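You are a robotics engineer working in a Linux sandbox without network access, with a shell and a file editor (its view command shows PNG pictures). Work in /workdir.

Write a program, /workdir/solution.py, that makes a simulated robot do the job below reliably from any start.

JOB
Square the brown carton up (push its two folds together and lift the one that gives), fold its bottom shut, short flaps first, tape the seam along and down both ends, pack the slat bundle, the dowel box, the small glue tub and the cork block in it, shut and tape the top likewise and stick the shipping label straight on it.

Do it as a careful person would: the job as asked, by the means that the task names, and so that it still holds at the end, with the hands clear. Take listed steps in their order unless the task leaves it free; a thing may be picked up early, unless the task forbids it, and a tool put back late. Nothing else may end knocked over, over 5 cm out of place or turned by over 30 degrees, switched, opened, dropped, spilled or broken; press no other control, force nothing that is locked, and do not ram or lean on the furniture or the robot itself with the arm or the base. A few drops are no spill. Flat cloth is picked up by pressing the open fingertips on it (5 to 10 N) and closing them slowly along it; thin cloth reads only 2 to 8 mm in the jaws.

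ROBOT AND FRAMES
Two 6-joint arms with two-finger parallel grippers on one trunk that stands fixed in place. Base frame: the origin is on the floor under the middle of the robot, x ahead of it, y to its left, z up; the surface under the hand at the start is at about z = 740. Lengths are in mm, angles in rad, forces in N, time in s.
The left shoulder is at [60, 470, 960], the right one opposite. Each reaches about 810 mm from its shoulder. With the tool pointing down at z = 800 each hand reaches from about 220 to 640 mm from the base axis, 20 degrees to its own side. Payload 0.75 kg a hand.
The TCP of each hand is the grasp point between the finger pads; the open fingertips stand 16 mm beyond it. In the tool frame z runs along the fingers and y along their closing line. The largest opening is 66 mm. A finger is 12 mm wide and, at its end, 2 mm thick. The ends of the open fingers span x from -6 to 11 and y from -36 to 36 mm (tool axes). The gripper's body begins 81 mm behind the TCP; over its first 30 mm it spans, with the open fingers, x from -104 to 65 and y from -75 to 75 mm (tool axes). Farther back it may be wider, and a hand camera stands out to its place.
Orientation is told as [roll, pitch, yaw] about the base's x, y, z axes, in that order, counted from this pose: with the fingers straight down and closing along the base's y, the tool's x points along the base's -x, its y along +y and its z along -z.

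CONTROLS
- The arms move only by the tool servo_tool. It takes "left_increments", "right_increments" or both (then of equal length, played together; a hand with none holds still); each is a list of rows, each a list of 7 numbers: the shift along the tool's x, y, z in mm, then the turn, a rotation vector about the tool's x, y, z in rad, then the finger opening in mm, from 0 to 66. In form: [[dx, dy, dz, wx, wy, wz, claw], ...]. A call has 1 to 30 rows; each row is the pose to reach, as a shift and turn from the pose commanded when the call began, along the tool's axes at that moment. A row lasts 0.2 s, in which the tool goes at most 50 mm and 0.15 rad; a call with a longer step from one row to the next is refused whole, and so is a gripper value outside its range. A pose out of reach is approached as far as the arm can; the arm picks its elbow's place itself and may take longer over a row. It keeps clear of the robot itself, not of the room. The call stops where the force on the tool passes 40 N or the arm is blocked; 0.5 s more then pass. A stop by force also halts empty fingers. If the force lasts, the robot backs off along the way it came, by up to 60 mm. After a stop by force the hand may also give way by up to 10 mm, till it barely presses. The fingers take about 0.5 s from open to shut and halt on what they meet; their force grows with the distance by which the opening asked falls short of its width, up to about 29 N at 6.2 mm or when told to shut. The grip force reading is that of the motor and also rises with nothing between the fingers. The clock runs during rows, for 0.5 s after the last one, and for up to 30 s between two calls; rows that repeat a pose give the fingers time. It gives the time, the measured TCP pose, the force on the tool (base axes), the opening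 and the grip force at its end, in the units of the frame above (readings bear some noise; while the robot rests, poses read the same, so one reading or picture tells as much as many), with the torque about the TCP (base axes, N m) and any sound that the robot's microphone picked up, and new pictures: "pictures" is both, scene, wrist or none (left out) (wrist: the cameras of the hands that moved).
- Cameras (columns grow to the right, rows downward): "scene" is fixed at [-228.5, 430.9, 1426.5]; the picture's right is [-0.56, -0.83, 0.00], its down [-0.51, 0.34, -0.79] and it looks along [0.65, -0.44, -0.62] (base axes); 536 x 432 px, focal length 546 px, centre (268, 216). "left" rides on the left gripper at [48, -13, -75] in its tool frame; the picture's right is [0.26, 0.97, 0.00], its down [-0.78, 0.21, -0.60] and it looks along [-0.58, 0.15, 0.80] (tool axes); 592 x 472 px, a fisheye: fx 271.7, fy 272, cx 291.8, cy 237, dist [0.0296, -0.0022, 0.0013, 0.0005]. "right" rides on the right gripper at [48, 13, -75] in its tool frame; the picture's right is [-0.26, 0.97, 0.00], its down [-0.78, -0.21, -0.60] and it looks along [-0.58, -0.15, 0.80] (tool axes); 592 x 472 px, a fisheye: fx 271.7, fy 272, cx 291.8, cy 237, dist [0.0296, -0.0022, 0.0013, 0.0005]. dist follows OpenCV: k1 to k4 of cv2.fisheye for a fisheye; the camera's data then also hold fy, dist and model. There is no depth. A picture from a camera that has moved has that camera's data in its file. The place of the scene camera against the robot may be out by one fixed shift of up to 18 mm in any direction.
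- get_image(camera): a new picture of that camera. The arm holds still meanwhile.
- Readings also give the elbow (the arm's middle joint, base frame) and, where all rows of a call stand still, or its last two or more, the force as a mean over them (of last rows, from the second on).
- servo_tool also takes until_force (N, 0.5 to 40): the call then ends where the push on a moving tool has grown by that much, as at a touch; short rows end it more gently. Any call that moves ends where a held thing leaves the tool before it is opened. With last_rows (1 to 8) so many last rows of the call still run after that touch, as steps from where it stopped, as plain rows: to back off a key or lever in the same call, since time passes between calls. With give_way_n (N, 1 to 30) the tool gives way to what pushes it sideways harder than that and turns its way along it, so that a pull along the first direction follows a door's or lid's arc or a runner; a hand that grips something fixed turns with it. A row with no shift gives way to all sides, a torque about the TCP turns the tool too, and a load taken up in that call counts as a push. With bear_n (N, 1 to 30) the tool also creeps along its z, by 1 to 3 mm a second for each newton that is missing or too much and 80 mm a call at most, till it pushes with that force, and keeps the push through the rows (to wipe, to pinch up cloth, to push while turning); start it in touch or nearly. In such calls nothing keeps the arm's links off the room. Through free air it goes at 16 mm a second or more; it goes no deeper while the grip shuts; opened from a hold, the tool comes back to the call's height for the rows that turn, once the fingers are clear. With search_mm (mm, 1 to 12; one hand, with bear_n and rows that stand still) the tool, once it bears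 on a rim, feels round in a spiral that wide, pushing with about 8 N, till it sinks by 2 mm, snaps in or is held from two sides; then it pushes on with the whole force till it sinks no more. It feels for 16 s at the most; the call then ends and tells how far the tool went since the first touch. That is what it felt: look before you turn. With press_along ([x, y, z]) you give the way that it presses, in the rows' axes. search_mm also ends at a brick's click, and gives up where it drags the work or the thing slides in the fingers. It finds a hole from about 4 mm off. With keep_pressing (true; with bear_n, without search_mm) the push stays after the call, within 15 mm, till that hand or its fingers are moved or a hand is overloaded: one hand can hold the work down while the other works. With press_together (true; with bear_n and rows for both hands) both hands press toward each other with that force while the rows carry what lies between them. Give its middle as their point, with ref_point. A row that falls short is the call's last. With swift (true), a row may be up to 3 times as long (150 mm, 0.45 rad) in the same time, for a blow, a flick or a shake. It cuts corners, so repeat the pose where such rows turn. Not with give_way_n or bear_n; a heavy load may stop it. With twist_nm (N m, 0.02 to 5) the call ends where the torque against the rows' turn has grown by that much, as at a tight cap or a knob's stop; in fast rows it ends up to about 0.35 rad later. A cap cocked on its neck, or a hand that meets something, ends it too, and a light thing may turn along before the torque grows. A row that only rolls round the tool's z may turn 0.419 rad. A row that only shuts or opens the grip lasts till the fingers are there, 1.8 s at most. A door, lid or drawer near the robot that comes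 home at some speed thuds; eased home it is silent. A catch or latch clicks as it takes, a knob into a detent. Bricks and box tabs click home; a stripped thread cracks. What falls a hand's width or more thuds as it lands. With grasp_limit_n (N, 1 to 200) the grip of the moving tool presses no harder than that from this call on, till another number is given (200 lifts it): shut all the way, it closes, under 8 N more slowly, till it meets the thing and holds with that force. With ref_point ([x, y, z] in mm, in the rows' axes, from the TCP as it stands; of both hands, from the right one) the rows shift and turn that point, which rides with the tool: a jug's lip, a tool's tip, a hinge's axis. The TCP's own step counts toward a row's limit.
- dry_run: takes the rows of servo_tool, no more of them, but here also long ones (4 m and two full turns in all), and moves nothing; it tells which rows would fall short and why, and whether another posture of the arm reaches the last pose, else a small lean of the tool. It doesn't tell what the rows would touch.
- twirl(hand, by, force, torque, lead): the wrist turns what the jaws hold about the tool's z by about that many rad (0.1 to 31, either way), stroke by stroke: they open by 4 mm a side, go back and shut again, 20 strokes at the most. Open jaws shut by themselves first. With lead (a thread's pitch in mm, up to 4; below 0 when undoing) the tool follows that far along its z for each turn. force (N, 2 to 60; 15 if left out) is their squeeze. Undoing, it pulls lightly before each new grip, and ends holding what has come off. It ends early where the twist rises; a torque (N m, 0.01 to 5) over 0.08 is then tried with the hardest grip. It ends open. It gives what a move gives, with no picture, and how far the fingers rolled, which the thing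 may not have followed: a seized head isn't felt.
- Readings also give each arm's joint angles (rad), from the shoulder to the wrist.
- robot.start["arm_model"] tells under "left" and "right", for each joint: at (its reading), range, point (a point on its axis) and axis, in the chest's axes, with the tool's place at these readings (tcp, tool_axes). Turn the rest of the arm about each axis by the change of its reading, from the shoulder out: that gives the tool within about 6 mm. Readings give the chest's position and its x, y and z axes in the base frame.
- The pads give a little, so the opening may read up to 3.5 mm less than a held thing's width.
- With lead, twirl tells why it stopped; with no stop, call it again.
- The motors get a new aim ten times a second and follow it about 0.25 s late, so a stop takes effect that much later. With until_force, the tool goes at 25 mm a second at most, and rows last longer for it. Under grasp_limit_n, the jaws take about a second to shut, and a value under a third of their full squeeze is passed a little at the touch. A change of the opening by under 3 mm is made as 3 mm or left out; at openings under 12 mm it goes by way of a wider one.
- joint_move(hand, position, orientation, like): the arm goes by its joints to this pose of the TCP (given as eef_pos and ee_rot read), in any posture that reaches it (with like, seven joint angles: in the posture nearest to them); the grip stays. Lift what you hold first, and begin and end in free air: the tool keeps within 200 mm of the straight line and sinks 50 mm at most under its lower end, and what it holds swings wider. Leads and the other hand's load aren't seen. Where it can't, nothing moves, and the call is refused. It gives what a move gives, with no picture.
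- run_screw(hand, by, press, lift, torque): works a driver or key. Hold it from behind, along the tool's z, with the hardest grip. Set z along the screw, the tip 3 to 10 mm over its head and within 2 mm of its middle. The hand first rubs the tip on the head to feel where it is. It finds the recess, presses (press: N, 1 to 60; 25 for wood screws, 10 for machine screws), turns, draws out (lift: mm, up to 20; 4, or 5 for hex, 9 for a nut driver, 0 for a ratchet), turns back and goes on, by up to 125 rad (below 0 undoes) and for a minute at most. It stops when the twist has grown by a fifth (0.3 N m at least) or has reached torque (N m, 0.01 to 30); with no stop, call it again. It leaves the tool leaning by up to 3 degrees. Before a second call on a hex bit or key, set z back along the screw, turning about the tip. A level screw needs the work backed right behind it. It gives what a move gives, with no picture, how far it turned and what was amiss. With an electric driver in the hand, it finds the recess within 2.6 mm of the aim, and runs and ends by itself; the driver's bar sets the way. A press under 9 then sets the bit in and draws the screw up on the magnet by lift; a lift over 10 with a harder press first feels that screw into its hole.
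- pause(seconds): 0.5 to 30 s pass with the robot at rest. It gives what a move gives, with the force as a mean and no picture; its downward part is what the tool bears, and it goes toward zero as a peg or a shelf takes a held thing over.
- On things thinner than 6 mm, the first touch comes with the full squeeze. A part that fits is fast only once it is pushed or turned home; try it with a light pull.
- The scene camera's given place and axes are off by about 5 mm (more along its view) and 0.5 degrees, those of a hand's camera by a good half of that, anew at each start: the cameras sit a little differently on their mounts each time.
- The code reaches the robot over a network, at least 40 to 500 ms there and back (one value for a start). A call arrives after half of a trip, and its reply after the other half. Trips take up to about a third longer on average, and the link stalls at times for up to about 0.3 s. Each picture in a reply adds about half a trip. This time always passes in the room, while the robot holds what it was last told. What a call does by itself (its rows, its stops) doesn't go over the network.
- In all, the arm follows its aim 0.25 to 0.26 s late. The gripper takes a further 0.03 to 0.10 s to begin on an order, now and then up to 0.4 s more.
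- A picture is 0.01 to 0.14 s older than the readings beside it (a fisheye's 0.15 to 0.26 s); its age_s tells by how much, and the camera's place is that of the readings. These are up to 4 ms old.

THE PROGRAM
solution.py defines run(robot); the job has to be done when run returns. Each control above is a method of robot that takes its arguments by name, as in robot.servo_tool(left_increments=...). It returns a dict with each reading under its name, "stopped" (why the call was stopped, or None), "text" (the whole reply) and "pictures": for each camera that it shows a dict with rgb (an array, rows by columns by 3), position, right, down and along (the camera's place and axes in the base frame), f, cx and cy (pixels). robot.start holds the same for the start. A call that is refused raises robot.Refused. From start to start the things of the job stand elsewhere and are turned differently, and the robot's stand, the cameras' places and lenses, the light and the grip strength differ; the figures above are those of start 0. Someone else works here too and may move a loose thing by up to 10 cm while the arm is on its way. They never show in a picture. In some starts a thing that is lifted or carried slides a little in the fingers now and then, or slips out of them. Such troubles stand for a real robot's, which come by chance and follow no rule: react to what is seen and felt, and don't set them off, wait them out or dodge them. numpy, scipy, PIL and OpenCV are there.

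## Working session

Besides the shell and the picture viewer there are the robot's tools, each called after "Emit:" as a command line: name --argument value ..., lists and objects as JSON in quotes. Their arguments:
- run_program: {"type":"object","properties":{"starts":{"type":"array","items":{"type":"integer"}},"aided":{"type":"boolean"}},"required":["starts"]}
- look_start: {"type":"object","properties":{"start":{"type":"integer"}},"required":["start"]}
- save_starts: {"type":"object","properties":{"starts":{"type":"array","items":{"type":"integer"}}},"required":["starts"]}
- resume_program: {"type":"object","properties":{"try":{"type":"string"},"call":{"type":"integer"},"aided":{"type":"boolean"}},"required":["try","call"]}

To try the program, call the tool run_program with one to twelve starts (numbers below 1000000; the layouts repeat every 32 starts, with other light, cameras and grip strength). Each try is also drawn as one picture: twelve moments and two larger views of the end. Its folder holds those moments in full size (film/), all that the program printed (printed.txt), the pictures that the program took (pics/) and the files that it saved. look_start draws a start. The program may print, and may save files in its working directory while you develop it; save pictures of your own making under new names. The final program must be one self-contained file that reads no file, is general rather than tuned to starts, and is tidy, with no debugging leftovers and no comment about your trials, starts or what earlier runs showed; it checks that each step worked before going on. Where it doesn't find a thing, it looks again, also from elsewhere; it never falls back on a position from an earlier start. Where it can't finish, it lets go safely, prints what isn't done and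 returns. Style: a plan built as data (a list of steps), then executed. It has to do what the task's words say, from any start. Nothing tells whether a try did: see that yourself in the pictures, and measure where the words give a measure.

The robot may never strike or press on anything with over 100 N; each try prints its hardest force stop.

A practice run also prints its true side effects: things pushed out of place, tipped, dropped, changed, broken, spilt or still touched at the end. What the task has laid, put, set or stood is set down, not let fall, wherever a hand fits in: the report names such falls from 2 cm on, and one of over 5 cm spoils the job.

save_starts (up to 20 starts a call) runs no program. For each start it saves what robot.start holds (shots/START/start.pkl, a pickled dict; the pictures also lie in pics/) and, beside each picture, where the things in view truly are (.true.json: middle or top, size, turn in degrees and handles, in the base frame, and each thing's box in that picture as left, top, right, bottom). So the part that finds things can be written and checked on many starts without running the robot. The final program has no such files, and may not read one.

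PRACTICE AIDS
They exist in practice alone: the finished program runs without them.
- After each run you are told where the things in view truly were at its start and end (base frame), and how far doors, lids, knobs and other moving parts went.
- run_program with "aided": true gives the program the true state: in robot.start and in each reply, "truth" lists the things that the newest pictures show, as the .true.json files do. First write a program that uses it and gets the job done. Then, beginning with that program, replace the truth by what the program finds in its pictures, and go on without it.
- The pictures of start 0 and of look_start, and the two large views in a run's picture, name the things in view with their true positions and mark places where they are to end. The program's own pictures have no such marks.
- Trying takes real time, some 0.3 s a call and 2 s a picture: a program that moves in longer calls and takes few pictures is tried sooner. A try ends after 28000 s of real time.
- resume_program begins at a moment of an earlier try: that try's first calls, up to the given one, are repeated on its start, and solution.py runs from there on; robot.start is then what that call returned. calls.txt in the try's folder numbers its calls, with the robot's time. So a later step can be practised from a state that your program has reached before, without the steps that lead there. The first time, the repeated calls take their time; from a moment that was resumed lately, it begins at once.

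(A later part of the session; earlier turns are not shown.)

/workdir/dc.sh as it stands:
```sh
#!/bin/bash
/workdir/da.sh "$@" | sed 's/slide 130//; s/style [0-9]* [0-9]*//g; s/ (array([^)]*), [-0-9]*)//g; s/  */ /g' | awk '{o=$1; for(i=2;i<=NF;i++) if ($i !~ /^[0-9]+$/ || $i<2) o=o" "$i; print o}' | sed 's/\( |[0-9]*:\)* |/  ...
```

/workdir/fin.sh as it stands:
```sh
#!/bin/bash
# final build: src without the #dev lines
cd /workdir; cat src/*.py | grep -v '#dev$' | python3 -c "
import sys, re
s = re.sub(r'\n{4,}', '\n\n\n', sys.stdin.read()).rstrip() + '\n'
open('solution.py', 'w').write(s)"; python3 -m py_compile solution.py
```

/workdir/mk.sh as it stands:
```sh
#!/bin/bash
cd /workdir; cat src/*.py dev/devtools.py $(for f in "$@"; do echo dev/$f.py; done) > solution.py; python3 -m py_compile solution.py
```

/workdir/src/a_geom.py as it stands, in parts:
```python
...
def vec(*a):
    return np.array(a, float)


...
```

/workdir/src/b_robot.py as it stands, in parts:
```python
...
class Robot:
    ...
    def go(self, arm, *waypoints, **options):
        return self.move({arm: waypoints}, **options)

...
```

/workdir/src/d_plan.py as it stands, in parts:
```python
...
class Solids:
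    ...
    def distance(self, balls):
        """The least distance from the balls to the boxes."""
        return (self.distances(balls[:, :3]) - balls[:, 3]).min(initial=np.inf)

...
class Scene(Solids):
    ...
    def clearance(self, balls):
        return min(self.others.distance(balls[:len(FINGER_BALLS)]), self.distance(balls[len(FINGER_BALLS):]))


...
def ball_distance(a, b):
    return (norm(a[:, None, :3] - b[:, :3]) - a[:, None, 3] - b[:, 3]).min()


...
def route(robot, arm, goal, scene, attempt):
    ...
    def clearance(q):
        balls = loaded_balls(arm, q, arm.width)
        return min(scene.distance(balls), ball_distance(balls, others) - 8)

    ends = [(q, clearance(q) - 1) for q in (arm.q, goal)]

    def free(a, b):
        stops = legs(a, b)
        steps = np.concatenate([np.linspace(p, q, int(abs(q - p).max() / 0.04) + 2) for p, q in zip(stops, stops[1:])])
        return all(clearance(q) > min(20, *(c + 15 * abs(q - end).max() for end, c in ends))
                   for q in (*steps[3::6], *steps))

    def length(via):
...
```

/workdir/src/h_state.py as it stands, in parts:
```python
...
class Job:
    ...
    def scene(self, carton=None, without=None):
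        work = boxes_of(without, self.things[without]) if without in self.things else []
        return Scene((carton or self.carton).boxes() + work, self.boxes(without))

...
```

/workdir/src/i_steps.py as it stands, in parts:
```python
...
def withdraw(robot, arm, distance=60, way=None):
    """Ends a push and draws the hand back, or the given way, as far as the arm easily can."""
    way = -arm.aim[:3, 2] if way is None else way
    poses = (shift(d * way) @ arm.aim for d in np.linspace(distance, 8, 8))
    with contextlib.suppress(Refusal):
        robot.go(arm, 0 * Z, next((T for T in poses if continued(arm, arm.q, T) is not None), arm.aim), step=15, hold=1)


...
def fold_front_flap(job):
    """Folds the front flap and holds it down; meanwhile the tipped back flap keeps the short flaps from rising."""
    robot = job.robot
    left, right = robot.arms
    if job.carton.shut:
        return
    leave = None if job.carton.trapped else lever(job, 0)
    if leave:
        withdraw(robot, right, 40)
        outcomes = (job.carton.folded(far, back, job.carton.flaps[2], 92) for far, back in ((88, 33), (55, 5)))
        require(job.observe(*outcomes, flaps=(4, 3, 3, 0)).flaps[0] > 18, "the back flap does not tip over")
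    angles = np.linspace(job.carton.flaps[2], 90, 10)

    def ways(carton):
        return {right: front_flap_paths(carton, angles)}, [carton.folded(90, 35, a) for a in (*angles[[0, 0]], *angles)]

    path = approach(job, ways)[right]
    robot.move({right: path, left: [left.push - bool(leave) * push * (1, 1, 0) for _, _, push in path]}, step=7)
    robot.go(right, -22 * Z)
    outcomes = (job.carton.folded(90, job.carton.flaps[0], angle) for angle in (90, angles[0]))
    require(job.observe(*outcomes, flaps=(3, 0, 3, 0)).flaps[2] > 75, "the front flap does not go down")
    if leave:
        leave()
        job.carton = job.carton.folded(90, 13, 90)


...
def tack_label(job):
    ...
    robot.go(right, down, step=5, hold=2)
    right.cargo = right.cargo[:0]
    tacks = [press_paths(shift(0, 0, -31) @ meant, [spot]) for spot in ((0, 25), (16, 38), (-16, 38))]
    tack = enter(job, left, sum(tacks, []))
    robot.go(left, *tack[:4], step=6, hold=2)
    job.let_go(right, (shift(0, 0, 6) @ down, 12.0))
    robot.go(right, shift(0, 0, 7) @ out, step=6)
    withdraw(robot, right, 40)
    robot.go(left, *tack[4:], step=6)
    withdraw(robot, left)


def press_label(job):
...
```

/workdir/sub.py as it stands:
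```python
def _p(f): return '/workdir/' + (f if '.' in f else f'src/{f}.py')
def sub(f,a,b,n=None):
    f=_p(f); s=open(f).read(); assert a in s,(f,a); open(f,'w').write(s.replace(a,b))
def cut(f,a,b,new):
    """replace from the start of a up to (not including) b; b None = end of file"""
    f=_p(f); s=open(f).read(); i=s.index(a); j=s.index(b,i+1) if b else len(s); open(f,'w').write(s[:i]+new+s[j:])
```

```bash
cd /workdir && cat > /tmp/e.py <<'EOF'
from sub import *
sub('i_steps', '''    withdraw(robot, right, 40)
    robot.go(left, *tack[4:], step=6)
    withdraw(robot, left)
''', '''    robot.go(left, *tack[4:], step=6)
    withdraw(robot, left)
    withdraw(robot, right, 30, Z)
''')
sub('d_plan', '''        return min(scene.distance(balls), ball_distance(balls, others) - 8)

    ends = [(q, clearance(q) - 1) for q in (arm.q, goal)]
''', '''        return vec(scene.distance(balls), ball_distance(balls, others) - 8)

    ends = [(q, clearance(q) - 1) for q in (arm.q, goal)]

    def needed(q):
        return np.min([(20, 20), *(room + 15 * abs(q - end).max() for end, room in ends)], 0)
''')
sub('d_plan', '''        return all(clearance(q) > min(20, *(c + 15 * abs(q - end).max() for end, c in ends))
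                   for q in (*steps[3::6], *steps))
''', '''        return all((clearance(q) > needed(q)).all() for q in (*steps[3::6], *steps))
''')
EOF
./py /tmp/e.py; ./mk.sh rep y1; export OE='
_w = withdraw
def withdraw(robot, arm, *a, **k):
    def f():
        B = arm_balls(arm, arm.q, arm.width); sc = job.scene()
        d = sc.distances(B[:, :3]) - B[:, 3]; i = d.argmin()
        o = abs(sc.local(B[i:i+1, :3])) - sc.half; j = (norm(np.maximum(o, 0)) + np.minimum(o.max(2), 0)).argmin()
        return d.min(), j, ball_distance(*[arm_balls(x, x.q, x.opening) for x in robot.arms])
    b = f(); _w(robot, arm, *a, **k); c = f()
    if c[0] < min(b[0], 8) or c[2] < min(b[2], 20): out.append(f"[{sys._getframe(1).f_code.co_name} {arm.name[0]} {I(b)} > {I(c)}]".replace(" ", "_"))
'; ./dc.sh 'range(32)'
```

```text
0 |1: slide |4: 0 0 |11:
1 |1: spot gun 9.1 |4: 0 0 |6: spot tub 8.0 |11:
2 |1: spot slat 8.0 spot gun 10.0 |4: 0 0 |11:
3 |1: spot gun 9.1 |4: 0 0 |11:
4 |1: spot slat 8.0 |4: 0 0 |7: drag cork 18.2 |11:
5 |1: spot slat 8.0 spot gun 3.6 |4: 0 0 |11:
6 |1: spot slat 8.0 spot gun 4.6 |4: 0 0 |11:
7 |1: spot gun -2.3 |4: 0 0 |7: spot cork 8.0 |11:
8 |4: 0 0 |11:
9 |1: spot slat 6.7 spot gun 10.0 |4: 0 0 |11:
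10 |1: spot gun 5.1 |4: 0 0 |11:
11 |1: spot slat 8.0 spot gun 10.0 |4: 0 0 |7: drag cork 12.0 |11:
12 |4: drag slat 5.2 0 0 |11:
13 |1: spot slat 7.0 spot gun 10.0 |4: 0 0 |11:
14 |1: spot gun -3.5 |4: 0 0 |7: drag cork 18.8 |11:
15 |1: spot gun 9.3 |4: 0 0 |6: spot tub 8.0 |11:
16 |1: spot dowel 8.0 spot gun 9.7 |4: 0 0 |11:
17 |1: spot gun 10.0 slide |4: 0 0 |11:
18 |1: spot slat 7.0 spot gun -4.0 |4: 0 0 |11:
19 |1: spot tub 8.0 1 |4: 0 0 |11:
20 |1: spot gun 10.0 |4: 0 0 |11:
21 |1: spot slat -2.0 |4: 0 0 |11:
22 |1: spot tub 8.0 spot gun -6.3 (16s) |4: 0 0 |11:
23 |1: spot tub 8.0 spot gun 7.2 (17s) |4: 0 0 |11:
24 |1: spot gun 10.0 |4: drag slat 15.5 0 0 |11:
25 |4: 0 0 |11:
26 |1: spot cork 8.0 spot gun 10.0 |4: 0 0 |11:
27 |1: spot gun 10.0 |4: spot slat 8.0 0 0 |11:
28 |1: spot gun 10.0 |4: 0 0 |11:
29 |1: spot dowel 6.5 spot gun 10.0 |4: 0 0 |11:
30 |1: spot gun 8.2 |4: 0 0 |6: spot tub 8.0 |11:
31 |1: spot gun 10.0 |4: 0 0 |11:
```

```bash
cd /workdir && ./fin.sh && awk 'length > 120' solution.py; grep -c "report_\|TRUTH\|#dev" solution.py; cp solution.py bak/final_110.py; mkdir -p bak/src_110 && cp src/*.py bak/src_110/; ls runs | grep -E "start(24[89]|25[0-9])$"; df -h /workdir | tail -1
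```

```text
0
/dev/vda        252G   66G   16G  82% /
```

Emit:
run_program --starts '[248,249,250,251,252,253,254,255,256,257,258,259]'

```text
start 248: the program ran to its end; ended at 1746 s after 787 calls; force stops 0; side effects: none; picture: runs/110_start248/film.png
truly, at the start (base frame, mm): brown carton middle [433.0, 25.0, 742.0], turned -90.0 degrees; slat bundle middle [621.0, 138.0, 755.0], turned 64.0 degrees; brown carton inside top [393.0, 25.0, 818.0], turned -90.0 degrees; dowel box middle [471.0, 353.0, 757.0], turned 27.0 degrees; small glue tub middle [347.0, 415.0, 757.0], turned 179.0 degrees; cork block middle [629.0, 287.0, 754.0], turned -11.0 degrees; shipping label middle [493.0, -495.0, 815.0], turned -90.0 degrees; brown carton back bottom flap middle [349.0, -125.0, 751.0], turned to 0.0 degrees (shut 90.0, open 0.0); brown carton front bottom flap middle [349.0, 25.0, 742.0], turned to 0.0 degrees (shut 90.0, open 0.0); brown carton back wall middle [433.0, -125.0, 751.0], turned to 178.0 degrees (shut 90.0, open 0.0); brown carton left bottom flap middle [353.0, 60.0, 748.0], turned to 0.0 degrees (shut 90.0, open 0.0); brown carton left wall middle [433.0, 60.0, 748.0], turned to 2.0 degrees (shut 90.0, open 0.0); brown carton back top flap middle [517.0, -125.0, 751.0], turned to 0.0 degrees (shut 90.0, open 0.0); brown carton front top flap middle [517.0, 25.0, 742.0], turned to 0.0 degrees (shut 90.0, open 0.0); brown carton left top flap middle [513.0, 60.0, 748.0], turned to 0.0 degrees (shut 90.0, open 0.0); red tape gun middle [462.0, -341.0, 769.0], turned 10.0 degrees
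truly, at the end (base frame, mm): brown carton middle [355.0, -118.0, 787.0], turned 145.0 degrees; shipping label middle [382.0, -80.0, 835.0], turned 53.0 degrees; red tape gun middle [468.0, -343.0, 769.0], turned 3.0 degrees; label feeder middle [519.0, -495.0, 777.0], turned -90.0 degrees; brown carton front top flap middle [377.0, -87.0, 833.0], turned to 90.1 degrees (shut 90.0, open 0.0); brown carton left top flap middle [456.0, -97.0, 829.0], turned to 89.8 degrees (shut 90.0, open 0.0); brown carton left wall middle [488.0, -117.0, 787.0], turned to 87.4 degrees (shut 90.0, open 0.0); brown carton back top flap middle [415.0, -20.0, 833.0], turned to 90.1 degrees (shut 90.0, open 0.0)
truly, parts that move: brown carton back bottom flap turns from 90 (shut) to 0 (open) degrees: 0 at the start, -4.3 to 90.3 on the way, 90 at the end; brown carton front bottom flap turns from 90 (shut) to 0 (open) degrees: 0 at the start, -1.5 to 90.3 on the way, 90 at the end; brown carton back wall turns from 90 (shut) to 0 (open) degrees: 178 at the start, 45 to 178 on the way, 92.6 at the end; brown carton left bottom flap turns from 90 (shut) to 0 (open) degrees: 0 at the start, 0 to 98.2 on the way, 89.7 at the end; brown carton left wall turns from 90 (shut) to 0 (open) degrees: 2 at the start, 2 to 135 on the way, 87.4 at the end; brown carton back top flap turns from 90 (shut) to 0 (open) degrees: 0 at the start, -4.6 to 90.3 on the way, 90.1 at the end; brown carton front top flap turns from 90 (shut) to 0 (open) degrees: 0 at the start, -0.9 to 90.3 on the way, 90.1 at the end; brown carton left top flap turns from 90 (shut) to 0 (open) degrees: 0 at the start, 0 to 99.3 on the way, 89.8 at the end

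start 249: the program ran to its end; ended at 1384 s after 728 calls; force stops 0; side effects: none; picture: runs/110_start249/film.png
truly, at the start (base frame, mm): brown carton middle [406.0, 24.0, 742.0], turned -83.0 degrees; slat bundle middle [613.0, 396.0, 755.0], turned -6.0 degrees; brown carton inside top [367.0, 19.0, 818.0], turned -83.0 degrees; dowel box middle [630.0, 198.0, 757.0], turned -87.0 degrees; small glue tub middle [495.0, 197.0, 757.0], turned 3.0 degrees; cork block middle [318.0, 439.0, 754.0], turned 23.0 degrees; shipping label middle [409.0, -521.0, 815.0], turned -107.0 degrees; brown carton back bottom flap middle [342.0, -135.0, 751.0], turned to 0.0 degrees (shut 90.0, open 0.0); brown carton back wall middle [425.0, -124.0, 751.0], turned to 178.0 degrees (shut 90.0, open 0.0); brown carton front bottom flap middle [323.0, 14.0, 742.0], turned to 0.0 degrees (shut 90.0, open 0.0); brown carton right bottom flap middle [350.0, -169.0, 744.0], turned to -0.0 degrees (shut 90.0, open 0.0); brown carton left bottom flap middle [322.0, 49.0, 748.0], turned to 0.0 degrees (shut 90.0, open 0.0); brown carton right wall middle [429.0, -159.0, 744.0], turned to 2.0 degrees (shut 90.0, open 0.0); brown carton left wall middle [401.0, 59.0, 748.0], turned to 2.0 degrees (shut 90.0, open 0.0); brown carton back top flap middle [508.0, -114.0, 751.0], turned to 0.0 degrees (shut 90.0, open 0.0); brown carton front top flap middle [489.0, 35.0, 742.0], turned to 0.0 degrees (shut 90.0, open 0.0)
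truly, at the end (base frame, mm): brown carton middle [352.0, -121.0, 787.0], turned 144.0 degrees; shipping label middle [377.0, -87.0, 835.0], turned -126.0 degrees; label feeder middle [434.0, -529.0, 777.0], turned -107.0 degrees; red tape gun middle [510.0, -341.0, 769.0], turned 0.0 degrees; brown carton front top flap middle [374.0, -90.0, 833.0], turned to 90.1 degrees (shut 90.0, open 0.0); brown carton left top flap middle [455.0, -102.0, 829.0], turned to 89.8 degrees (shut 90.0, open 0.0); brown carton left wall middle [486.0, -123.0, 787.0], turned to 88.5 degrees (shut 90.0, open 0.0); brown carton back top flap middle [417.0, -25.0, 833.0], turned to 90.1 degrees (shut 90.0, open 0.0)
truly, parts that move: brown carton back bottom flap turns from 90 (shut) to 0 (open) degrees: 0 at the start, -5.2 to 90.3 on the way, 90 at the end; brown carton back wall turns from 90 (shut) to 0 (open) degrees: 178 at the start, 45 to 178 on the way, 91.5 at the end; brown carton front bottom flap turns from 90 (shut) to 0 (open) degrees: 0 at the start, -1.5 to 90.3 on the way, 90 at the end; brown carton right bottom flap turns from 90 (shut) to 0 (open) degrees: -0 at the start, -0 to 96.2 on the way, 89.7 at the end; brown carton left bottom flap turns from 90 (shut) to 0 (open) degrees: 0 at the start, 0 to 93.1 on the way, 89.7 at the end; brown carton right wall turns from 90 (shut) to 0 (open) degrees: 2 at the start, 2 to 135 on the way, 88.5 at the end; brown carton left wall turns from 90 (shut) to 0 (open) degrees: 2 at the start, 2 to 135 on the way, 88.5 at the end; brown carton back top flap turns from 90 (shut) to 0 (open) degrees: 0 at the start, -4 to 90.3 on the way, 90.1 at the end

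start 250: the program ran to its end; ended at 1654 s after 837 calls; force stops 0; side effects: none; picture: runs/110_start250/film.png
truly, at the start (base frame, mm): brown carton middle [369.0, 65.0, 742.0], turned -71.0 degrees; slat bundle middle [505.0, 263.0, 755.0], turned 155.0 degrees; brown carton inside top [332.0, 53.0, 818.0], turned -71.0 degrees; dowel box middle [337.0, 395.0, 757.0], turned -89.0 degrees; small glue tub middle [505.0, 418.0, 757.0], turned -152.0 degrees; shipping label middle [542.0, -469.0, 815.0], turned -90.0 degrees; brown carton back bottom flap middle [338.0, -104.0, 751.0], turned to 0.0 degrees (shut 90.0, open 0.0); brown carton back wall middle [418.0, -76.0, 751.0], turned to 178.0 degrees (shut 90.0, open 0.0); brown carton front bottom flap middle [290.0, 38.0, 742.0], turned to 0.0 degrees (shut 90.0, open 0.0); brown carton back top flap middle [497.0, -49.0, 751.0], turned to 0.0 degrees (shut 90.0, open 0.0); brown carton left bottom flap middle [282.0, 73.0, 748.0], turned to 0.0 degrees (shut 90.0, open 0.0); brown carton left wall middle [358.0, 99.0, 748.0], turned to 2.0 degrees (shut 90.0, open 0.0); red tape gun middle [408.0, -280.0, 769.0], turned 11.0 degrees; brown carton front top flap middle [448.0, 93.0, 742.0], turned to 0.0 degrees (shut 90.0, open 0.0); brown carton left top flap middle [433.0, 125.0, 748.0], turned to 0.0 degrees (shut 90.0, open 0.0); leaflet middle [712.0, -64.0, 873.0], turned -97.0 degrees
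truly, at the end (base frame, mm): brown carton middle [418.0, -12.0, 787.0], turned 148.0 degrees; brown carton inside top [459.0, 53.0, 748.0], turned 148.0 degrees; shipping label middle [438.0, 25.0, 835.0], turned -122.0 degrees; red tape gun middle [408.0, -278.0, 769.0], turned 11.0 degrees; label feeder middle [568.0, -469.0, 777.0], turned -90.0 degrees; brown carton right top flap middle [396.0, 93.0, 829.0], turned to 89.8 degrees (shut 90.0, open 0.0); brown carton right wall middle [364.0, 113.0, 787.0], turned to 89.0 degrees (shut 90.0, open 0.0); brown carton back top flap middle [478.0, 87.0, 833.0], turned to 90.1 degrees (shut 90.0, open 0.0); brown carton back wall middle [498.0, 119.0, 787.0], turned to 91.0 degrees (shut 90.0, open 0.0)
truly, parts that move: brown carton back bottom flap turns from 90 (shut) to 0 (open) degrees: 0 at the start, -5.2 to 90.3 on the way, 90 at the end; brown carton back wall turns from 90 (shut) to 0 (open) degrees: 178 at the start, 45 to 178 on the way, 91 at the end; brown carton front bottom flap turns from 90 (shut) to 0 (open) degrees: 0 at the start, -1.5 to 90.3 on the way, 90 at the end; brown carton back top flap turns from 90 (shut) to 0 (open) degrees: 0 at the start, -3.7 to 90.3 on the way, 90.1 at the end; brown carton left bottom flap turns from 90 (shut) to 0 (open) degrees: 0 at the start, 0 to 91.5 on the way, 89.7 at the end; brown carton left wall turns from 90 (shut) to 0 (open) degrees: 2 at the start, 2 to 135 on the way, 89 at the end; brown carton front top flap turns from 90 (shut) to 0 (open) degrees: 0 at the start, -0.2 to 90.3 on the way, 90.1 at the end; brown carton left top flap turns from 90 (shut) to 0 (open) degrees: 0 at the start, 0 to 97.3 on the way, 89.8 at the end
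Trying to shut and tape the top: the front flap does not go down.

start 251: the program ran to its end; ended at 1582 s after 806 calls; force stops 0; side effects: none; picture: runs/110_start251/film.png
truly, at the start (base frame, mm): brown carton middle [410.0, 186.0, 742.0], turned -84.0 degrees; slat bundle middle [669.0, 221.0, 755.0], turned -89.0 degrees; brown carton inside top [371.0, 182.0, 818.0], turned -84.0 degrees; dowel box middle [424.0, 431.0, 757.0], turned -9.0 degrees; small glue tub middle [698.0, 361.0, 757.0], turned -44.0 degrees; cork block middle [596.0, 365.0, 754.0], turned -59.0 degrees; shipping label middle [545.0, -418.0, 815.0], turned -120.0 degrees; brown carton back bottom flap middle [342.0, 28.0, 751.0], turned to 0.0 degrees (shut 90.0, open 0.0); brown carton back wall middle [426.0, 37.0, 751.0], turned to 178.0 degrees (shut 90.0, open 0.0); brown carton back top flap middle [509.0, 46.0, 751.0], turned to 0.0 degrees (shut 90.0, open 0.0); brown carton left wall middle [406.0, 221.0, 748.0], turned to 2.0 degrees (shut 90.0, open 0.0); brown carton front bottom flap middle [327.0, 177.0, 742.0], turned to 0.0 degrees (shut 90.0, open 0.0); red tape gun middle [499.0, -170.0, 769.0], turned 4.0 degrees; brown carton left top flap middle [486.0, 229.0, 748.0], turned to 0.0 degrees (shut 90.0, open 0.0); brown carton left bottom flap middle [327.0, 213.0, 748.0], turned to 0.0 degrees (shut 90.0, open 0.0); brown carton front top flap middle [493.0, 195.0, 742.0], turned to 0.0 degrees (shut 90.0, open 0.0)
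truly, at the end (base frame, mm): brown carton middle [435.0, -31.0, 787.0], turned 147.0 degrees; brown carton inside top [477.0, 33.0, 748.0], turned 147.0 degrees; shipping label middle [453.0, 5.0, 835.0], turned -124.0 degrees; label feeder middle [567.0, -431.0, 777.0], turned -120.0 degrees; brown carton right top flap middle [414.0, 77.0, 829.0], turned to 89.8 degrees (shut 90.0, open 0.0); brown carton right wall middle [381.0, 97.0, 787.0], turned to 87.5 degrees (shut 90.0, open 0.0); red tape gun middle [501.0, -165.0, 769.0], turned 5.0 degrees; brown carton back top flap middle [493.0, 69.0, 833.0], turned to 90.1 degrees (shut 90.0, open 0.0); brown carton back wall middle [514.0, 101.0, 787.0], turned to 92.5 degrees (shut 90.0, open 0.0)
truly, parts that move: brown carton back bottom flap turns from 90 (shut) to 0 (open) degrees: 0 at the start, -5.8 to 90.3 on the way, 90 at the end; brown carton back wall turns from 90 (shut) to 0 (open) degrees: 178 at the start, 45 to 178 on the way, 92.5 at the end; brown carton back top flap turns from 90 (shut) to 0 (open) degrees: 0 at the start, -3.5 to 90.3 on the way, 90.1 at the end; brown carton left wall turns from 90 (shut) to 0 (open) degrees: 2 at the start, 2 to 135 on the way, 87.5 at the end; brown carton front bottom flap turns from 90 (shut) to 0 (open) degrees: 0 at the start, -1.5 to 90.3 on the way, 90 at the end; brown carton left top flap turns from 90 (shut) to 0 (open) degrees: 0 at the start, -0.6 to 98.9 on the way, 89.8 at the end; brown carton left bottom flap turns from 90 (shut) to 0 (open) degrees: 0 at the start, 0 to 93.8 on the way, 89.7 at the end; brown carton front top flap turns from 90 (shut) to 0 (open) degrees: 0 at the start, -0.4 to 90.3 on the way, 90.1 at the end

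start 252: the program ran to its end; ended at 1578 s after 803 calls; force stops 0; side effects: none; picture: runs/110_start252/film.png
truly, at the start (base frame, mm): brown carton middle [443.0, 93.0, 742.0], turned -112.0 degrees; slat bundle middle [471.0, 339.0, 755.0], turned -102.0 degrees; brown carton inside top [407.0, 108.0, 818.0], turned -112.0 degrees; dowel box middle [669.0, 334.0, 757.0], turned 46.0 degrees; small glue tub middle [588.0, 217.0, 757.0], turned -137.0 degrees; cork block middle [319.0, 467.0, 754.0], turned 74.0 degrees; shipping label middle [532.0, -424.0, 815.0], turned -98.0 degrees; brown carton back bottom flap middle [309.0, -14.0, 751.0], turned to 0.0 degrees (shut 90.0, open 0.0); brown carton back wall middle [387.0, -45.0, 751.0], turned to 178.0 degrees (shut 90.0, open 0.0); brown carton back top flap middle [464.0, -77.0, 751.0], turned to 0.0 degrees (shut 90.0, open 0.0); brown carton front bottom flap middle [366.0, 125.0, 742.0], turned to 0.0 degrees (shut 90.0, open 0.0); brown carton left bottom flap middle [382.0, 156.0, 748.0], turned to 0.0 degrees (shut 90.0, open 0.0); brown carton left wall middle [457.0, 126.0, 748.0], turned to 2.0 degrees (shut 90.0, open 0.0); brown carton front top flap middle [521.0, 62.0, 742.0], turned to 0.0 degrees (shut 90.0, open 0.0); brown carton left top flap middle [531.0, 96.0, 748.0], turned to 0.0 degrees (shut 90.0, open 0.0); red tape gun middle [539.0, -250.0, 769.0], turned 4.0 degrees
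truly, at the end (base frame, mm): brown carton middle [424.0, -19.0, 787.0], turned 147.0 degrees; brown carton inside top [466.0, 45.0, 748.0], turned 147.0 degrees; shipping label middle [442.0, 19.0, 835.0], turned -124.0 degrees; label feeder middle [558.0, -428.0, 777.0], turned -98.0 degrees; red tape gun middle [541.0, -251.0, 769.0], turned 5.0 degrees; brown carton right top flap middle [402.0, 88.0, 829.0], turned to 89.8 degrees (shut 90.0, open 0.0); brown carton right wall middle [369.0, 108.0, 787.0], turned to 87.5 degrees (shut 90.0, open 0.0); brown carton back top flap middle [481.0, 81.0, 833.0], turned to 90.1 degrees (shut 90.0, open 0.0); brown carton back wall middle [502.0, 113.0, 787.0], turned to 92.5 degrees (shut 90.0, open 0.0)
truly, parts that move: brown carton back bottom flap turns from 90 (shut) to 0 (open) degrees: 0 at the start, -7.1 to 90.3 on the way, 90 at the end; brown carton back wall turns from 90 (shut) to 0 (open) degrees: 178 at the start, 45 to 178 on the way, 92.5 at the end; brown carton back top flap turns from 90 (shut) to 0 (open) degrees: 0 at the start, -3.5 to 90.3 on the way, 90.1 at the end; brown carton front bottom flap turns from 90 (shut) to 0 (open) degrees: 0 at the start, -1.5 to 90.3 on the way, 90 at the end; brown carton left bottom flap turns from 90 (shut) to 0 (open) degrees: 0 at the start, 0 to 92.9 on the way, 89.7 at the end; brown carton left wall turns from 90 (shut) to 0 (open) degrees: 2 at the start, 2 to 135 on the way, 87.5 at the end; brown carton front top flap turns from 90 (shut) to 0 (open) degrees: 0 at the start, -0.1 to 90.3 on the way, 90.1 at the end; brown carton left top flap turns from 90 (shut) to 0 (open) degrees: 0 at the start, 0 to 98.8 on the way, 89.8 at the end

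start 253: the program ran to its end; ended at 1745 s after 760 calls; force stops 0; side effects: none; picture: runs/110_start253/film.png
truly, at the start (base frame, mm): brown carton middle [434.0, 50.0, 742.0], turned -85.0 degrees; slat bundle middle [601.0, 235.0, 755.0], turned -178.0 degrees; brown carton inside top [395.0, 46.0, 818.0], turned -85.0 degrees; dowel box middle [449.0, 251.0, 757.0], turned -52.0 degrees; small glue tub middle [623.0, 343.0, 757.0], turned -123.0 degrees; cork block middle [516.0, 388.0, 754.0], turned -1.0 degrees; shipping label middle [520.0, -482.0, 815.0], turned -56.0 degrees; brown carton back bottom flap middle [363.0, -107.0, 751.0], turned to 0.0 degrees (shut 90.0, open 0.0); brown carton back wall middle [447.0, -100.0, 751.0], turned to 178.0 degrees (shut 90.0, open 0.0); brown carton front bottom flap middle [351.0, 43.0, 742.0], turned to 0.0 degrees (shut 90.0, open 0.0); brown carton left bottom flap middle [352.0, 78.0, 748.0], turned to 0.0 degrees (shut 90.0, open 0.0); brown carton left wall middle [432.0, 85.0, 748.0], turned to 2.0 degrees (shut 90.0, open 0.0); brown carton back top flap middle [530.0, -93.0, 751.0], turned to 0.0 degrees (shut 90.0, open 0.0); brown carton front top flap middle [518.0, 57.0, 742.0], turned to 0.0 degrees (shut 90.0, open 0.0); brown carton left top flap middle [511.0, 91.0, 748.0], turned to 0.0 degrees (shut 90.0, open 0.0); red tape gun middle [563.0, -278.0, 769.0], turned -2.0 degrees
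truly, at the end (base frame, mm): brown carton middle [381.0, -140.0, 787.0], turned 142.0 degrees; shipping label middle [404.0, -101.0, 835.0], turned -128.0 degrees; label feeder middle [542.0, -468.0, 777.0], turned -56.0 degrees; red tape gun middle [559.0, -296.0, 769.0], turned 0.0 degrees; brown carton front top flap middle [405.0, -109.0, 833.0], turned to 90.1 degrees (shut 90.0, open 0.0); brown carton left top flap middle [483.0, -123.0, 829.0], turned to 89.8 degrees (shut 90.0, open 0.0); brown carton left wall middle [514.0, -145.0, 787.0], turned to 87.4 degrees (shut 90.0, open 0.0); brown carton back top flap middle [447.0, -44.0, 833.0], turned to 90.1 degrees (shut 90.0, open 0.0)
truly, parts that move: brown carton back bottom flap turns from 90 (shut) to 0 (open) degrees: 0 at the start, -5.7 to 90.3 on the way, 90 at the end; brown carton back wall turns from 90 (shut) to 0 (open) degrees: 178 at the start, 45 to 178 on the way, 92.6 at the end; brown carton front bottom flap turns from 90 (shut) to 0 (open) degrees: 0 at the start, -1.5 to 90.3 on the way, 90 at the end; brown carton left bottom flap turns from 90 (shut) to 0 (open) degrees: 0 at the start, 0 to 93.9 on the way, 89.7 at the end; brown carton left wall turns from 90 (shut) to 0 (open) degrees: 2 at the start, 2 to 135 on the way, 87.4 at the end; brown carton back top flap turns from 90 (shut) to 0 (open) degrees: 0 at the start, -4.1 to 90.3 on the way, 90.1 at the end; brown carton front top flap turns from 90 (shut) to 0 (open) degrees: 0 at the start, -0.9 to 90.3 on the way, 90.1 at the end; brown carton left top flap turns from 90 (shut) to 0 (open) degrees: 0 at the start, 0 to 96.9 on the way, 89.8 at the end

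start 254: the program ran to its end; ended at 1740 s after 847 calls; force stops 0; side effects: none; picture: runs/110_start254/film.png
truly, at the start (base frame, mm): brown carton middle [436.0, 163.0, 742.0], turned -66.0 degrees; slat bundle middle [508.0, 407.0, 755.0], turned -158.0 degrees; brown carton inside top [400.0, 147.0, 818.0], turned -66.0 degrees; dowel box middle [536.0, 547.0, 757.0], turned 15.0 degrees; small glue tub middle [696.0, 169.0, 757.0], turned -161.0 degrees; cork block middle [649.0, 368.0, 754.0], turned -150.0 degrees; shipping label middle [481.0, -422.0, 815.0], turned -86.0 degrees; brown carton left wall middle [422.0, 195.0, 748.0], turned to 2.0 degrees (shut 90.0, open 0.0); brown carton left bottom flap middle [349.0, 162.0, 748.0], turned to 0.0 degrees (shut 90.0, open 0.0); brown carton left top flap middle [495.0, 228.0, 748.0], turned to 0.0 degrees (shut 90.0, open 0.0); brown carton front bottom flap middle [359.0, 129.0, 742.0], turned to 0.0 degrees (shut 90.0, open 0.0); brown carton front top flap middle [512.0, 197.0, 742.0], turned to 0.0 degrees (shut 90.0, open 0.0); brown carton back bottom flap middle [421.0, -8.0, 751.0], turned to 0.0 degrees (shut 90.0, open 0.0); brown carton back wall middle [497.0, 26.0, 751.0], turned to 178.0 degrees (shut 90.0, open 0.0); brown carton back top flap middle [574.0, 60.0, 751.0], turned to 0.0 degrees (shut 90.0, open 0.0)
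truly, at the end (base frame, mm): brown carton middle [438.0, -28.0, 787.0], turned 147.0 degrees; brown carton inside top [480.0, 36.0, 748.0], turned 147.0 degrees; shipping label middle [462.0, 7.0, 835.0], turned 58.0 degrees; label feeder middle [507.0, -420.0, 777.0], turned -86.0 degrees; red tape gun middle [570.0, -229.0, 769.0], turned 8.0 degrees; brown carton right top flap middle [416.0, 79.0, 829.0], turned to 89.8 degrees (shut 90.0, open 0.0); brown carton right wall middle [383.0, 99.0, 787.0], turned to 87.4 degrees (shut 90.0, open 0.0); brown carton back top flap middle [495.0, 72.0, 833.0], turned to 90.1 degrees (shut 90.0, open 0.0); brown carton back wall middle [516.0, 104.0, 787.0], turned to 92.6 degrees (shut 90.0, open 0.0)
truly, parts that move: brown carton left wall turns from 90 (shut) to 0 (open) degrees: 2 at the start, 2 to 135 on the way, 87.4 at the end; brown carton left bottom flap turns from 90 (shut) to 0 (open) degrees: 0 at the start, 0 to 95.6 on the way, 89.7 at the end; brown carton left top flap turns from 90 (shut) to 0 (open) degrees: 0 at the start, 0 to 99.3 on the way, 89.8 at the end; brown carton front bottom flap turns from 90 (shut) to 0 (open) degrees: 0 at the start, -1.5 to 90.3 on the way, 90 at the end; brown carton front top flap turns from 90 (shut) to 0 (open) degrees: 0 at the start, -0.3 to 90.3 on the way, 90.1 at the end; brown carton back bottom flap turns from 90 (shut) to 0 (open) degrees: 0 at the start, -5.9 to 90.3 on the way, 90 at the end; brown carton back wall turns from 90 (shut) to 0 (open) degrees: 178 at the start, 45 to 178 on the way, 92.6 at the end; brown carton back top flap turns from 90 (shut) to 0 (open) degrees: 0 at the start, -2.8 to 90.3 on the way, 90.1 at the end

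start 255: the program ran to its end; ended at 1579 s after 762 calls; force stops 0; side effects: none; picture: runs/110_start255/film.png
truly, at the start (base frame, mm): brown carton middle [410.0, 58.0, 742.0], turned -70.0 degrees; slat bundle middle [527.0, 299.0, 755.0], turned 130.0 degrees; brown carton inside top [373.0, 44.0, 818.0], turned -70.0 degrees; dowel box middle [385.0, 332.0, 757.0], turned 178.0 degrees; small glue tub middle [536.0, 433.0, 757.0], turned -152.0 degrees; cork block middle [678.0, 329.0, 754.0], turned 135.0 degrees; shipping label middle [649.0, -482.0, 815.0], turned -67.0 degrees; brown carton back bottom flap middle [382.0, -112.0, 751.0], turned to 0.0 degrees (shut 90.0, open 0.0); brown carton back wall middle [461.0, -83.0, 751.0], turned to 178.0 degrees (shut 90.0, open 0.0); brown carton front bottom flap middle [331.0, 29.0, 742.0], turned to 0.0 degrees (shut 90.0, open 0.0); brown carton left bottom flap middle [323.0, 63.0, 748.0], turned to 0.0 degrees (shut 90.0, open 0.0); brown carton left wall middle [398.0, 91.0, 748.0], turned to 2.0 degrees (shut 90.0, open 0.0); brown carton left top flap middle [473.0, 118.0, 748.0], turned to 0.0 degrees (shut 90.0, open 0.0); brown carton back top flap middle [540.0, -54.0, 751.0], turned to 0.0 degrees (shut 90.0, open 0.0); brown carton front top flap middle [489.0, 86.0, 742.0], turned to 0.0 degrees (shut 90.0, open 0.0); red tape gun middle [492.0, -278.0, 769.0], turned 6.0 degrees
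truly, at the end (base frame, mm): brown carton middle [364.0, -121.0, 787.0], turned 145.0 degrees; shipping label middle [389.0, -84.0, 835.0], turned 54.0 degrees; red tape gun middle [493.0, -277.0, 769.0], turned 7.0 degrees; brown carton front top flap middle [386.0, -90.0, 833.0], turned to 90.1 degrees (shut 90.0, open 0.0); brown carton left top flap middle [465.0, -100.0, 829.0], turned to 89.8 degrees (shut 90.0, open 0.0); label feeder middle [673.0, -471.0, 777.0], turned -67.0 degrees; brown carton left wall middle [497.0, -121.0, 787.0], turned to 87.4 degrees (shut 90.0, open 0.0); brown carton back top flap middle [426.0, -23.0, 833.0], turned to 90.1 degrees (shut 90.0, open 0.0)
truly, parts that move: brown carton back bottom flap turns from 90 (shut) to 0 (open) degrees: 0 at the start, -6.4 to 90.3 on the way, 90 at the end; brown carton back wall turns from 90 (shut) to 0 (open) degrees: 178 at the start, 45 to 178 on the way, 92.6 at the end; brown carton front bottom flap turns from 90 (shut) to 0 (open) degrees: 0 at the start, -1.5 to 90.3 on the way, 90 at the end; brown carton left bottom flap turns from 90 (shut) to 0 (open) degrees: 0 at the start, 0 to 93.9 on the way, 89.7 at the end; brown carton left wall turns from 90 (shut) to 0 (open) degrees: 2 at the start, 2 to 135 on the way, 87.4 at the end; brown carton left top flap turns from 90 (shut) to 0 (open) degrees: 0 at the start, 0 to 97.7 on the way, 89.8 at the end; brown carton back top flap turns from 90 (shut) to 0 (open) degrees: 0 at the start, -3 to 90.3 on the way, 90.1 at the end; brown carton front top flap turns from 90 (shut) to 0 (open) degrees: 0 at the start, -0.5 to 90.3 on the way, 90.1 at the end

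start 256: the program ran to its end; ended at 1599 s after 727 calls; force stops 0; side effects: none; picture: runs/110_start256/film.png
truly, at the start (base frame, mm): brown carton middle [425.0, 41.0, 742.0], turned -72.0 degrees; slat bundle middle [485.0, 258.0, 755.0], turned 96.0 degrees; brown carton inside top [388.0, 29.0, 818.0], turned -72.0 degrees; dowel box middle [342.0, 241.0, 757.0], turned 29.0 degrees; small glue tub middle [594.0, 128.0, 757.0], turned -51.0 degrees; cork block middle [408.0, 394.0, 754.0], turned -35.0 degrees; shipping label middle [438.0, -535.0, 815.0], turned -85.0 degrees; brown carton back bottom flap middle [393.0, -127.0, 751.0], turned to 0.0 degrees (shut 90.0, open 0.0); brown carton right bottom flap middle [407.0, -159.0, 744.0], turned to -0.0 degrees (shut 90.0, open 0.0); brown carton front bottom flap middle [346.0, 15.0, 742.0], turned to 0.0 degrees (shut 90.0, open 0.0); brown carton back wall middle [472.0, -101.0, 751.0], turned to 178.0 degrees (shut 90.0, open 0.0); brown carton left bottom flap middle [339.0, 50.0, 748.0], turned to 0.0 degrees (shut 90.0, open 0.0); brown carton right wall middle [483.0, -135.0, 744.0], turned to 2.0 degrees (shut 90.0, open 0.0); brown carton left wall middle [414.0, 75.0, 748.0], turned to 2.0 degrees (shut 90.0, open 0.0); brown carton left top flap middle [490.0, 100.0, 748.0], turned to 0.0 degrees (shut 90.0, open 0.0); brown carton back top flap middle [552.0, -75.0, 751.0], turned to 0.0 degrees (shut 90.0, open 0.0)
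truly, at the end (base frame, mm): brown carton middle [353.0, -129.0, 787.0], turned 143.0 degrees; shipping label middle [376.0, -93.0, 835.0], turned -128.0 degrees; label feeder middle [464.0, -533.0, 777.0], turned -85.0 degrees; red tape gun middle [489.0, -384.0, 769.0], turned -2.0 degrees; brown carton left top flap middle [455.0, -111.0, 829.0], turned to 89.8 degrees (shut 90.0, open 0.0); brown carton front top flap middle [376.0, -98.0, 833.0], turned to 90.1 degrees (shut 90.0, open 0.0); brown carton left wall middle [486.0, -133.0, 787.0], turned to 87.6 degrees (shut 90.0, open 0.0); brown carton back top flap middle [417.0, -33.0, 833.0], turned to 90.1 degrees (shut 90.0, open 0.0)
truly, parts that move: brown carton back bottom flap turns from 90 (shut) to 0 (open) degrees: 0 at the start, -6.2 to 90.3 on the way, 90 at the end; brown carton right bottom flap turns from 90 (shut) to 0 (open) degrees: -0 at the start, -0 to 97.9 on the way, 89.7 at the end; brown carton front bottom flap turns from 90 (shut) to 0 (open) degrees: 0 at the start, -1.5 to 90.3 on the way, 90 at the end; brown carton back wall turns from 90 (shut) to 0 (open) degrees: 178 at the start, 45 to 178 on the way, 92.4 at the end; brown carton left bottom flap turns from 90 (shut) to 0 (open) degrees: 0 at the start, 0 to 95.1 on the way, 89.7 at the end; brown carton right wall turns from 90 (shut) to 0 (open) degrees: 2 at the start, 2 to 88.9 on the way, 87.6 at the end; brown carton left wall turns from 90 (shut) to 0 (open) degrees: 2 at the start, 2 to 135 on the way, 87.6 at the end; brown carton left top flap turns from 90 (shut) to 0 (open) degrees: 0 at the start, 0 to 98.2 on the way, 89.8 at the end

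start 257: the program ran to its end; ended at 1812 s after 944 calls; force stops 0; side effects: none; picture: runs/110_start257/film.png
truly, at the start (base frame, mm): brown carton middle [426.0, 124.0, 742.0], turned -58.0 degrees; slat bundle middle [515.0, 337.0, 755.0], turned -40.0 degrees; brown carton inside top [392.0, 103.0, 818.0], turned -58.0 degrees; dowel box middle [382.0, 453.0, 757.0], turned 111.0 degrees; small glue tub middle [750.0, 412.0, 757.0], turned 111.0 degrees; cork block middle [675.0, 229.0, 754.0], turned 29.0 degrees; shipping label middle [642.0, -399.0, 815.0], turned -91.0 degrees; brown carton back bottom flap middle [435.0, -48.0, 751.0], turned to 0.0 degrees (shut 90.0, open 0.0); brown carton front bottom flap middle [355.0, 79.0, 742.0], turned to 0.0 degrees (shut 90.0, open 0.0); brown carton left bottom flap middle [339.0, 111.0, 748.0], turned to 0.0 degrees (shut 90.0, open 0.0); brown carton back wall middle [506.0, -3.0, 751.0], turned to 178.0 degrees (shut 90.0, open 0.0); brown carton left wall middle [407.0, 153.0, 748.0], turned to 2.0 degrees (shut 90.0, open 0.0); brown carton left top flap middle [475.0, 196.0, 748.0], turned to 0.0 degrees (shut 90.0, open 0.0); red tape gun middle [483.0, -215.0, 769.0], turned 15.0 degrees; brown carton front top flap middle [497.0, 168.0, 742.0], turned to 0.0 degrees (shut 90.0, open 0.0); brown carton back top flap middle [577.0, 42.0, 751.0], turned to 0.0 degrees (shut 90.0, open 0.0)
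truly, at the end (base frame, mm): brown carton middle [442.0, -29.0, 787.0], turned 147.0 degrees; brown carton inside top [483.0, 36.0, 748.0], turned 147.0 degrees; shipping label middle [455.0, 10.0, 835.0], turned 58.0 degrees; red tape gun middle [487.0, -218.0, 769.0], turned 12.0 degrees; label feeder middle [668.0, -400.0, 777.0], turned -91.0 degrees; brown carton right top flap middle [419.0, 78.0, 829.0], turned to 89.8 degrees (shut 90.0, open 0.0); brown carton right wall middle [387.0, 98.0, 787.0], turned to 87.6 degrees (shut 90.0, open 0.0); brown carton back top flap middle [499.0, 71.0, 833.0], turned to 90.1 degrees (shut 90.0, open 0.0); brown carton back wall middle [520.0, 104.0, 787.0], turned to 92.4 degrees (shut 90.0, open 0.0)
truly, parts that move: brown carton back bottom flap turns from 90 (shut) to 0 (open) degrees: 0 at the start, -6.6 to 90.3 on the way, 90 at the end; brown carton front bottom flap turns from 90 (shut) to 0 (open) degrees: 0 at the start, -1.5 to 90.3 on the way, 90 at the end; brown carton left bottom flap turns from 90 (shut) to 0 (open) degrees: 0 at the start, 0 to 96.9 on the way, 89.7 at the end; brown carton back wall turns from 90 (shut) to 0 (open) degrees: 178 at the start, 45 to 178 on the way, 92.4 at the end; brown carton left wall turns from 90 (shut) to 0 (open) degrees: 2 at the start, 2 to 135 on the way, 87.6 at the end; brown carton left top flap turns from 90 (shut) to 0 (open) degrees: 0 at the start, 0 to 99.9 on the way, 89.8 at the end; brown carton front top flap turns from 90 (shut) to 0 (open) degrees: 0 at the start, -1.3 to 90.3 on the way, 90.1 at the end; brown carton back top flap turns from 90 (shut) to 0 (open) degrees: 0 at the start, -2 to 90.3 on the way, 90.1 at the end
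Trying to shut and tape the bottom: stopped in row 12 (right hand): the held thing left the tool; the commanded pose is now the measured one.

start 258: the program ran to its end; ended at 1563 s after 829 calls; force stops 0; side effects: none; picture: runs/110_start258/film.png
truly, at the start (base frame, mm): brown carton middle [406.0, 92.0, 742.0], turned -104.0 degrees; slat bundle middle [395.0, 321.0, 755.0], turned -42.0 degrees; brown carton inside top [367.0, 101.0, 818.0], turned -104.0 degrees; dowel box middle [339.0, 501.0, 757.0], turned 130.0 degrees; small glue tub middle [599.0, 429.0, 757.0], turned 166.0 degrees; cork block middle [546.0, 237.0, 754.0], turned 172.0 degrees; shipping label middle [396.0, -437.0, 815.0], turned -116.0 degrees; brown carton back bottom flap middle [289.0, -34.0, 751.0], turned to 0.0 degrees (shut 90.0, open 0.0); brown carton back wall middle [370.0, -54.0, 751.0], turned to 178.0 degrees (shut 90.0, open 0.0); brown carton front bottom flap middle [324.0, 112.0, 742.0], turned to 0.0 degrees (shut 90.0, open 0.0); brown carton back top flap middle [452.0, -74.0, 751.0], turned to 0.0 degrees (shut 90.0, open 0.0); brown carton left bottom flap middle [336.0, 145.0, 748.0], turned to 0.0 degrees (shut 90.0, open 0.0); brown carton left wall middle [414.0, 126.0, 748.0], turned to 2.0 degrees (shut 90.0, open 0.0); brown carton front top flap middle [487.0, 72.0, 742.0], turned to 0.0 degrees (shut 90.0, open 0.0); brown carton left top flap middle [492.0, 107.0, 748.0], turned to 0.0 degrees (shut 90.0, open 0.0); red tape gun middle [518.0, -211.0, 769.0], turned 19.0 degrees
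truly, at the end (base frame, mm): brown carton middle [426.0, -23.0, 787.0], turned 146.0 degrees; brown carton inside top [469.0, 40.0, 748.0], turned 146.0 degrees; shipping label middle [447.0, 14.0, 835.0], turned -123.0 degrees; label feeder middle [419.0, -448.0, 777.0], turned -116.0 degrees; red tape gun middle [520.0, -214.0, 769.0], turned 11.0 degrees; brown carton right top flap middle [406.0, 84.0, 829.0], turned to 89.8 degrees (shut 90.0, open 0.0); brown carton right wall middle [374.0, 104.0, 787.0], turned to 88.3 degrees (shut 90.0, open 0.0); brown carton back top flap middle [487.0, 75.0, 833.0], turned to 90.1 degrees (shut 90.0, open 0.0); brown carton back wall middle [508.0, 107.0, 787.0], turned to 91.7 degrees (shut 90.0, open 0.0)
truly, parts that move: brown carton back bottom flap turns from 90 (shut) to 0 (open) degrees: 0 at the start, -6.2 to 90.3 on the way, 90 at the end; brown carton back wall turns from 90 (shut) to 0 (open) degrees: 178 at the start, 45 to 178 on the way, 91.7 at the end; brown carton front bottom flap turns from 90 (shut) to 0 (open) degrees: 0 at the start, -1.5 to 90.3 on the way, 90 at the end; brown carton back top flap turns from 90 (shut) to 0 (open) degrees: 0 at the start, -3.4 to 90.3 on the way, 90.1 at the end; brown carton left bottom flap turns from 90 (shut) to 0 (open) degrees: 0 at the start, 0 to 94.3 on the way, 89.7 at the end; brown carton left wall turns from 90 (shut) to 0 (open) degrees: 2 at the start, 2 to 135 on the way, 88.3 at the end; brown carton front top flap turns from 90 (shut) to 0 (open) degrees: 0 at the start, -0.5 to 90.3 on the way, 90.1 at the end; brown carton left top flap turns from 90 (shut) to 0 (open) degrees: 0 at the start, 0 to 96.9 on the way, 89.8 at the end

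start 259: the program ran to its end; ended at 1448 s after 755 calls; force stops 0; side effects: none; picture: runs/110_start259/film.png
truly, at the start (base frame, mm): brown carton middle [429.0, 84.0, 742.0], turned -116.0 degrees; slat bundle middle [366.0, 324.0, 755.0], turned -133.0 degrees; brown carton inside top [393.0, 101.0, 818.0], turned -116.0 degrees; dowel box middle [344.0, 459.0, 757.0], turned -177.0 degrees; small glue tub middle [578.0, 335.0, 757.0], turned 95.0 degrees; cork block middle [446.0, 533.0, 754.0], turned 179.0 degrees; shipping label middle [393.0, -426.0, 815.0], turned -65.0 degrees; brown carton back bottom flap middle [288.0, -15.0, 751.0], turned to 0.0 degrees (shut 90.0, open 0.0); brown carton back wall middle [363.0, -51.0, 751.0], turned to 178.0 degrees (shut 90.0, open 0.0); brown carton front bottom flap middle [353.0, 120.0, 742.0], turned to 0.0 degrees (shut 90.0, open 0.0); brown carton left bottom flap middle [372.0, 150.0, 748.0], turned to 0.0 degrees (shut 90.0, open 0.0); brown carton back top flap middle [439.0, -88.0, 751.0], turned to 0.0 degrees (shut 90.0, open 0.0); brown carton left wall middle [444.0, 115.0, 748.0], turned to 2.0 degrees (shut 90.0, open 0.0); brown carton front top flap middle [504.0, 47.0, 742.0], turned to 0.0 degrees (shut 90.0, open 0.0); brown carton left top flap middle [516.0, 81.0, 748.0], turned to 0.0 degrees (shut 90.0, open 0.0); red tape gun middle [460.0, -231.0, 769.0], turned -1.0 degrees
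truly, at the end (base frame, mm): brown carton middle [344.0, -121.0, 787.0], turned 147.0 degrees; shipping label middle [393.0, -426.0, 815.0], turned -65.0 degrees; brown carton right top flap middle [322.0, -14.0, 830.0], turned to 88.8 degrees (shut 90.0, open 0.0); brown carton front top flap middle [361.0, -96.0, 856.0], turned to 52.9 degrees (shut 90.0, open 0.0); brown carton back top flap middle [406.0, -14.0, 856.0], turned to 52.9 degrees (shut 90.0, open 0.0); brown carton right wall middle [290.0, 6.0, 787.0], turned to 87.4 degrees (shut 90.0, open 0.0); brown carton left top flap middle [444.0, -96.0, 830.0], turned to 88.8 degrees (shut 90.0, open 0.0); brown carton back wall middle [423.0, 11.0, 787.0], turned to 92.6 degrees (shut 90.0, open 0.0); brown carton left wall middle [477.0, -116.0, 787.0], turned to 87.4 degrees (shut 90.0, open 0.0); label feeder middle [416.0, -415.0, 777.0], turned -65.0 degrees
truly, parts that move: brown carton back bottom flap turns from 90 (shut) to 0 (open) degrees: 0 at the start, -6 to 90.3 on the way, 90 at the end; brown carton back wall turns from 90 (shut) to 0 (open) degrees: 178 at the start, 45 to 178 on the way, 92.6 at the end; brown carton front bottom flap turns from 90 (shut) to 0 (open) degrees: 0 at the start, -1.5 to 90.3 on the way, 90 at the end; brown carton left bottom flap turns from 90 (shut) to 0 (open) degrees: 0 at the start, 0 to 96.9 on the way, 89.7 at the end; brown carton back top flap turns from 90 (shut) to 0 (open) degrees: 0 at the start, -4.2 to 90.3 on the way, 52.9 at the end; brown carton left wall turns from 90 (shut) to 0 (open) degrees: 2 at the start, 2 to 135 on the way, 87.4 at the end; brown carton front top flap turns from 90 (shut) to 0 (open) degrees: 0 at the start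, -0.3 to 90.3 on the way, 52.9 at the end; brown carton left top flap turns from 90 (shut) to 0 (open) degrees: 0 at the start, 0 to 98.7 on the way, 88.8 at the end
Trying to shut and tape the bottom: stopped in row 28 (right hand): the held thing left the tool; the commanded pose is now the measured one.
Trying to shut and tape the top: the hands cannot get there.
Trying to shut and tape the top: the hands cannot get there.
Trying to shut and tape the top: the hands cannot get there.
Trying to shut and tape the top: the hands cannot get there.
Not done: shut and tape the top; stick the label on; press the label on; tidy up
```

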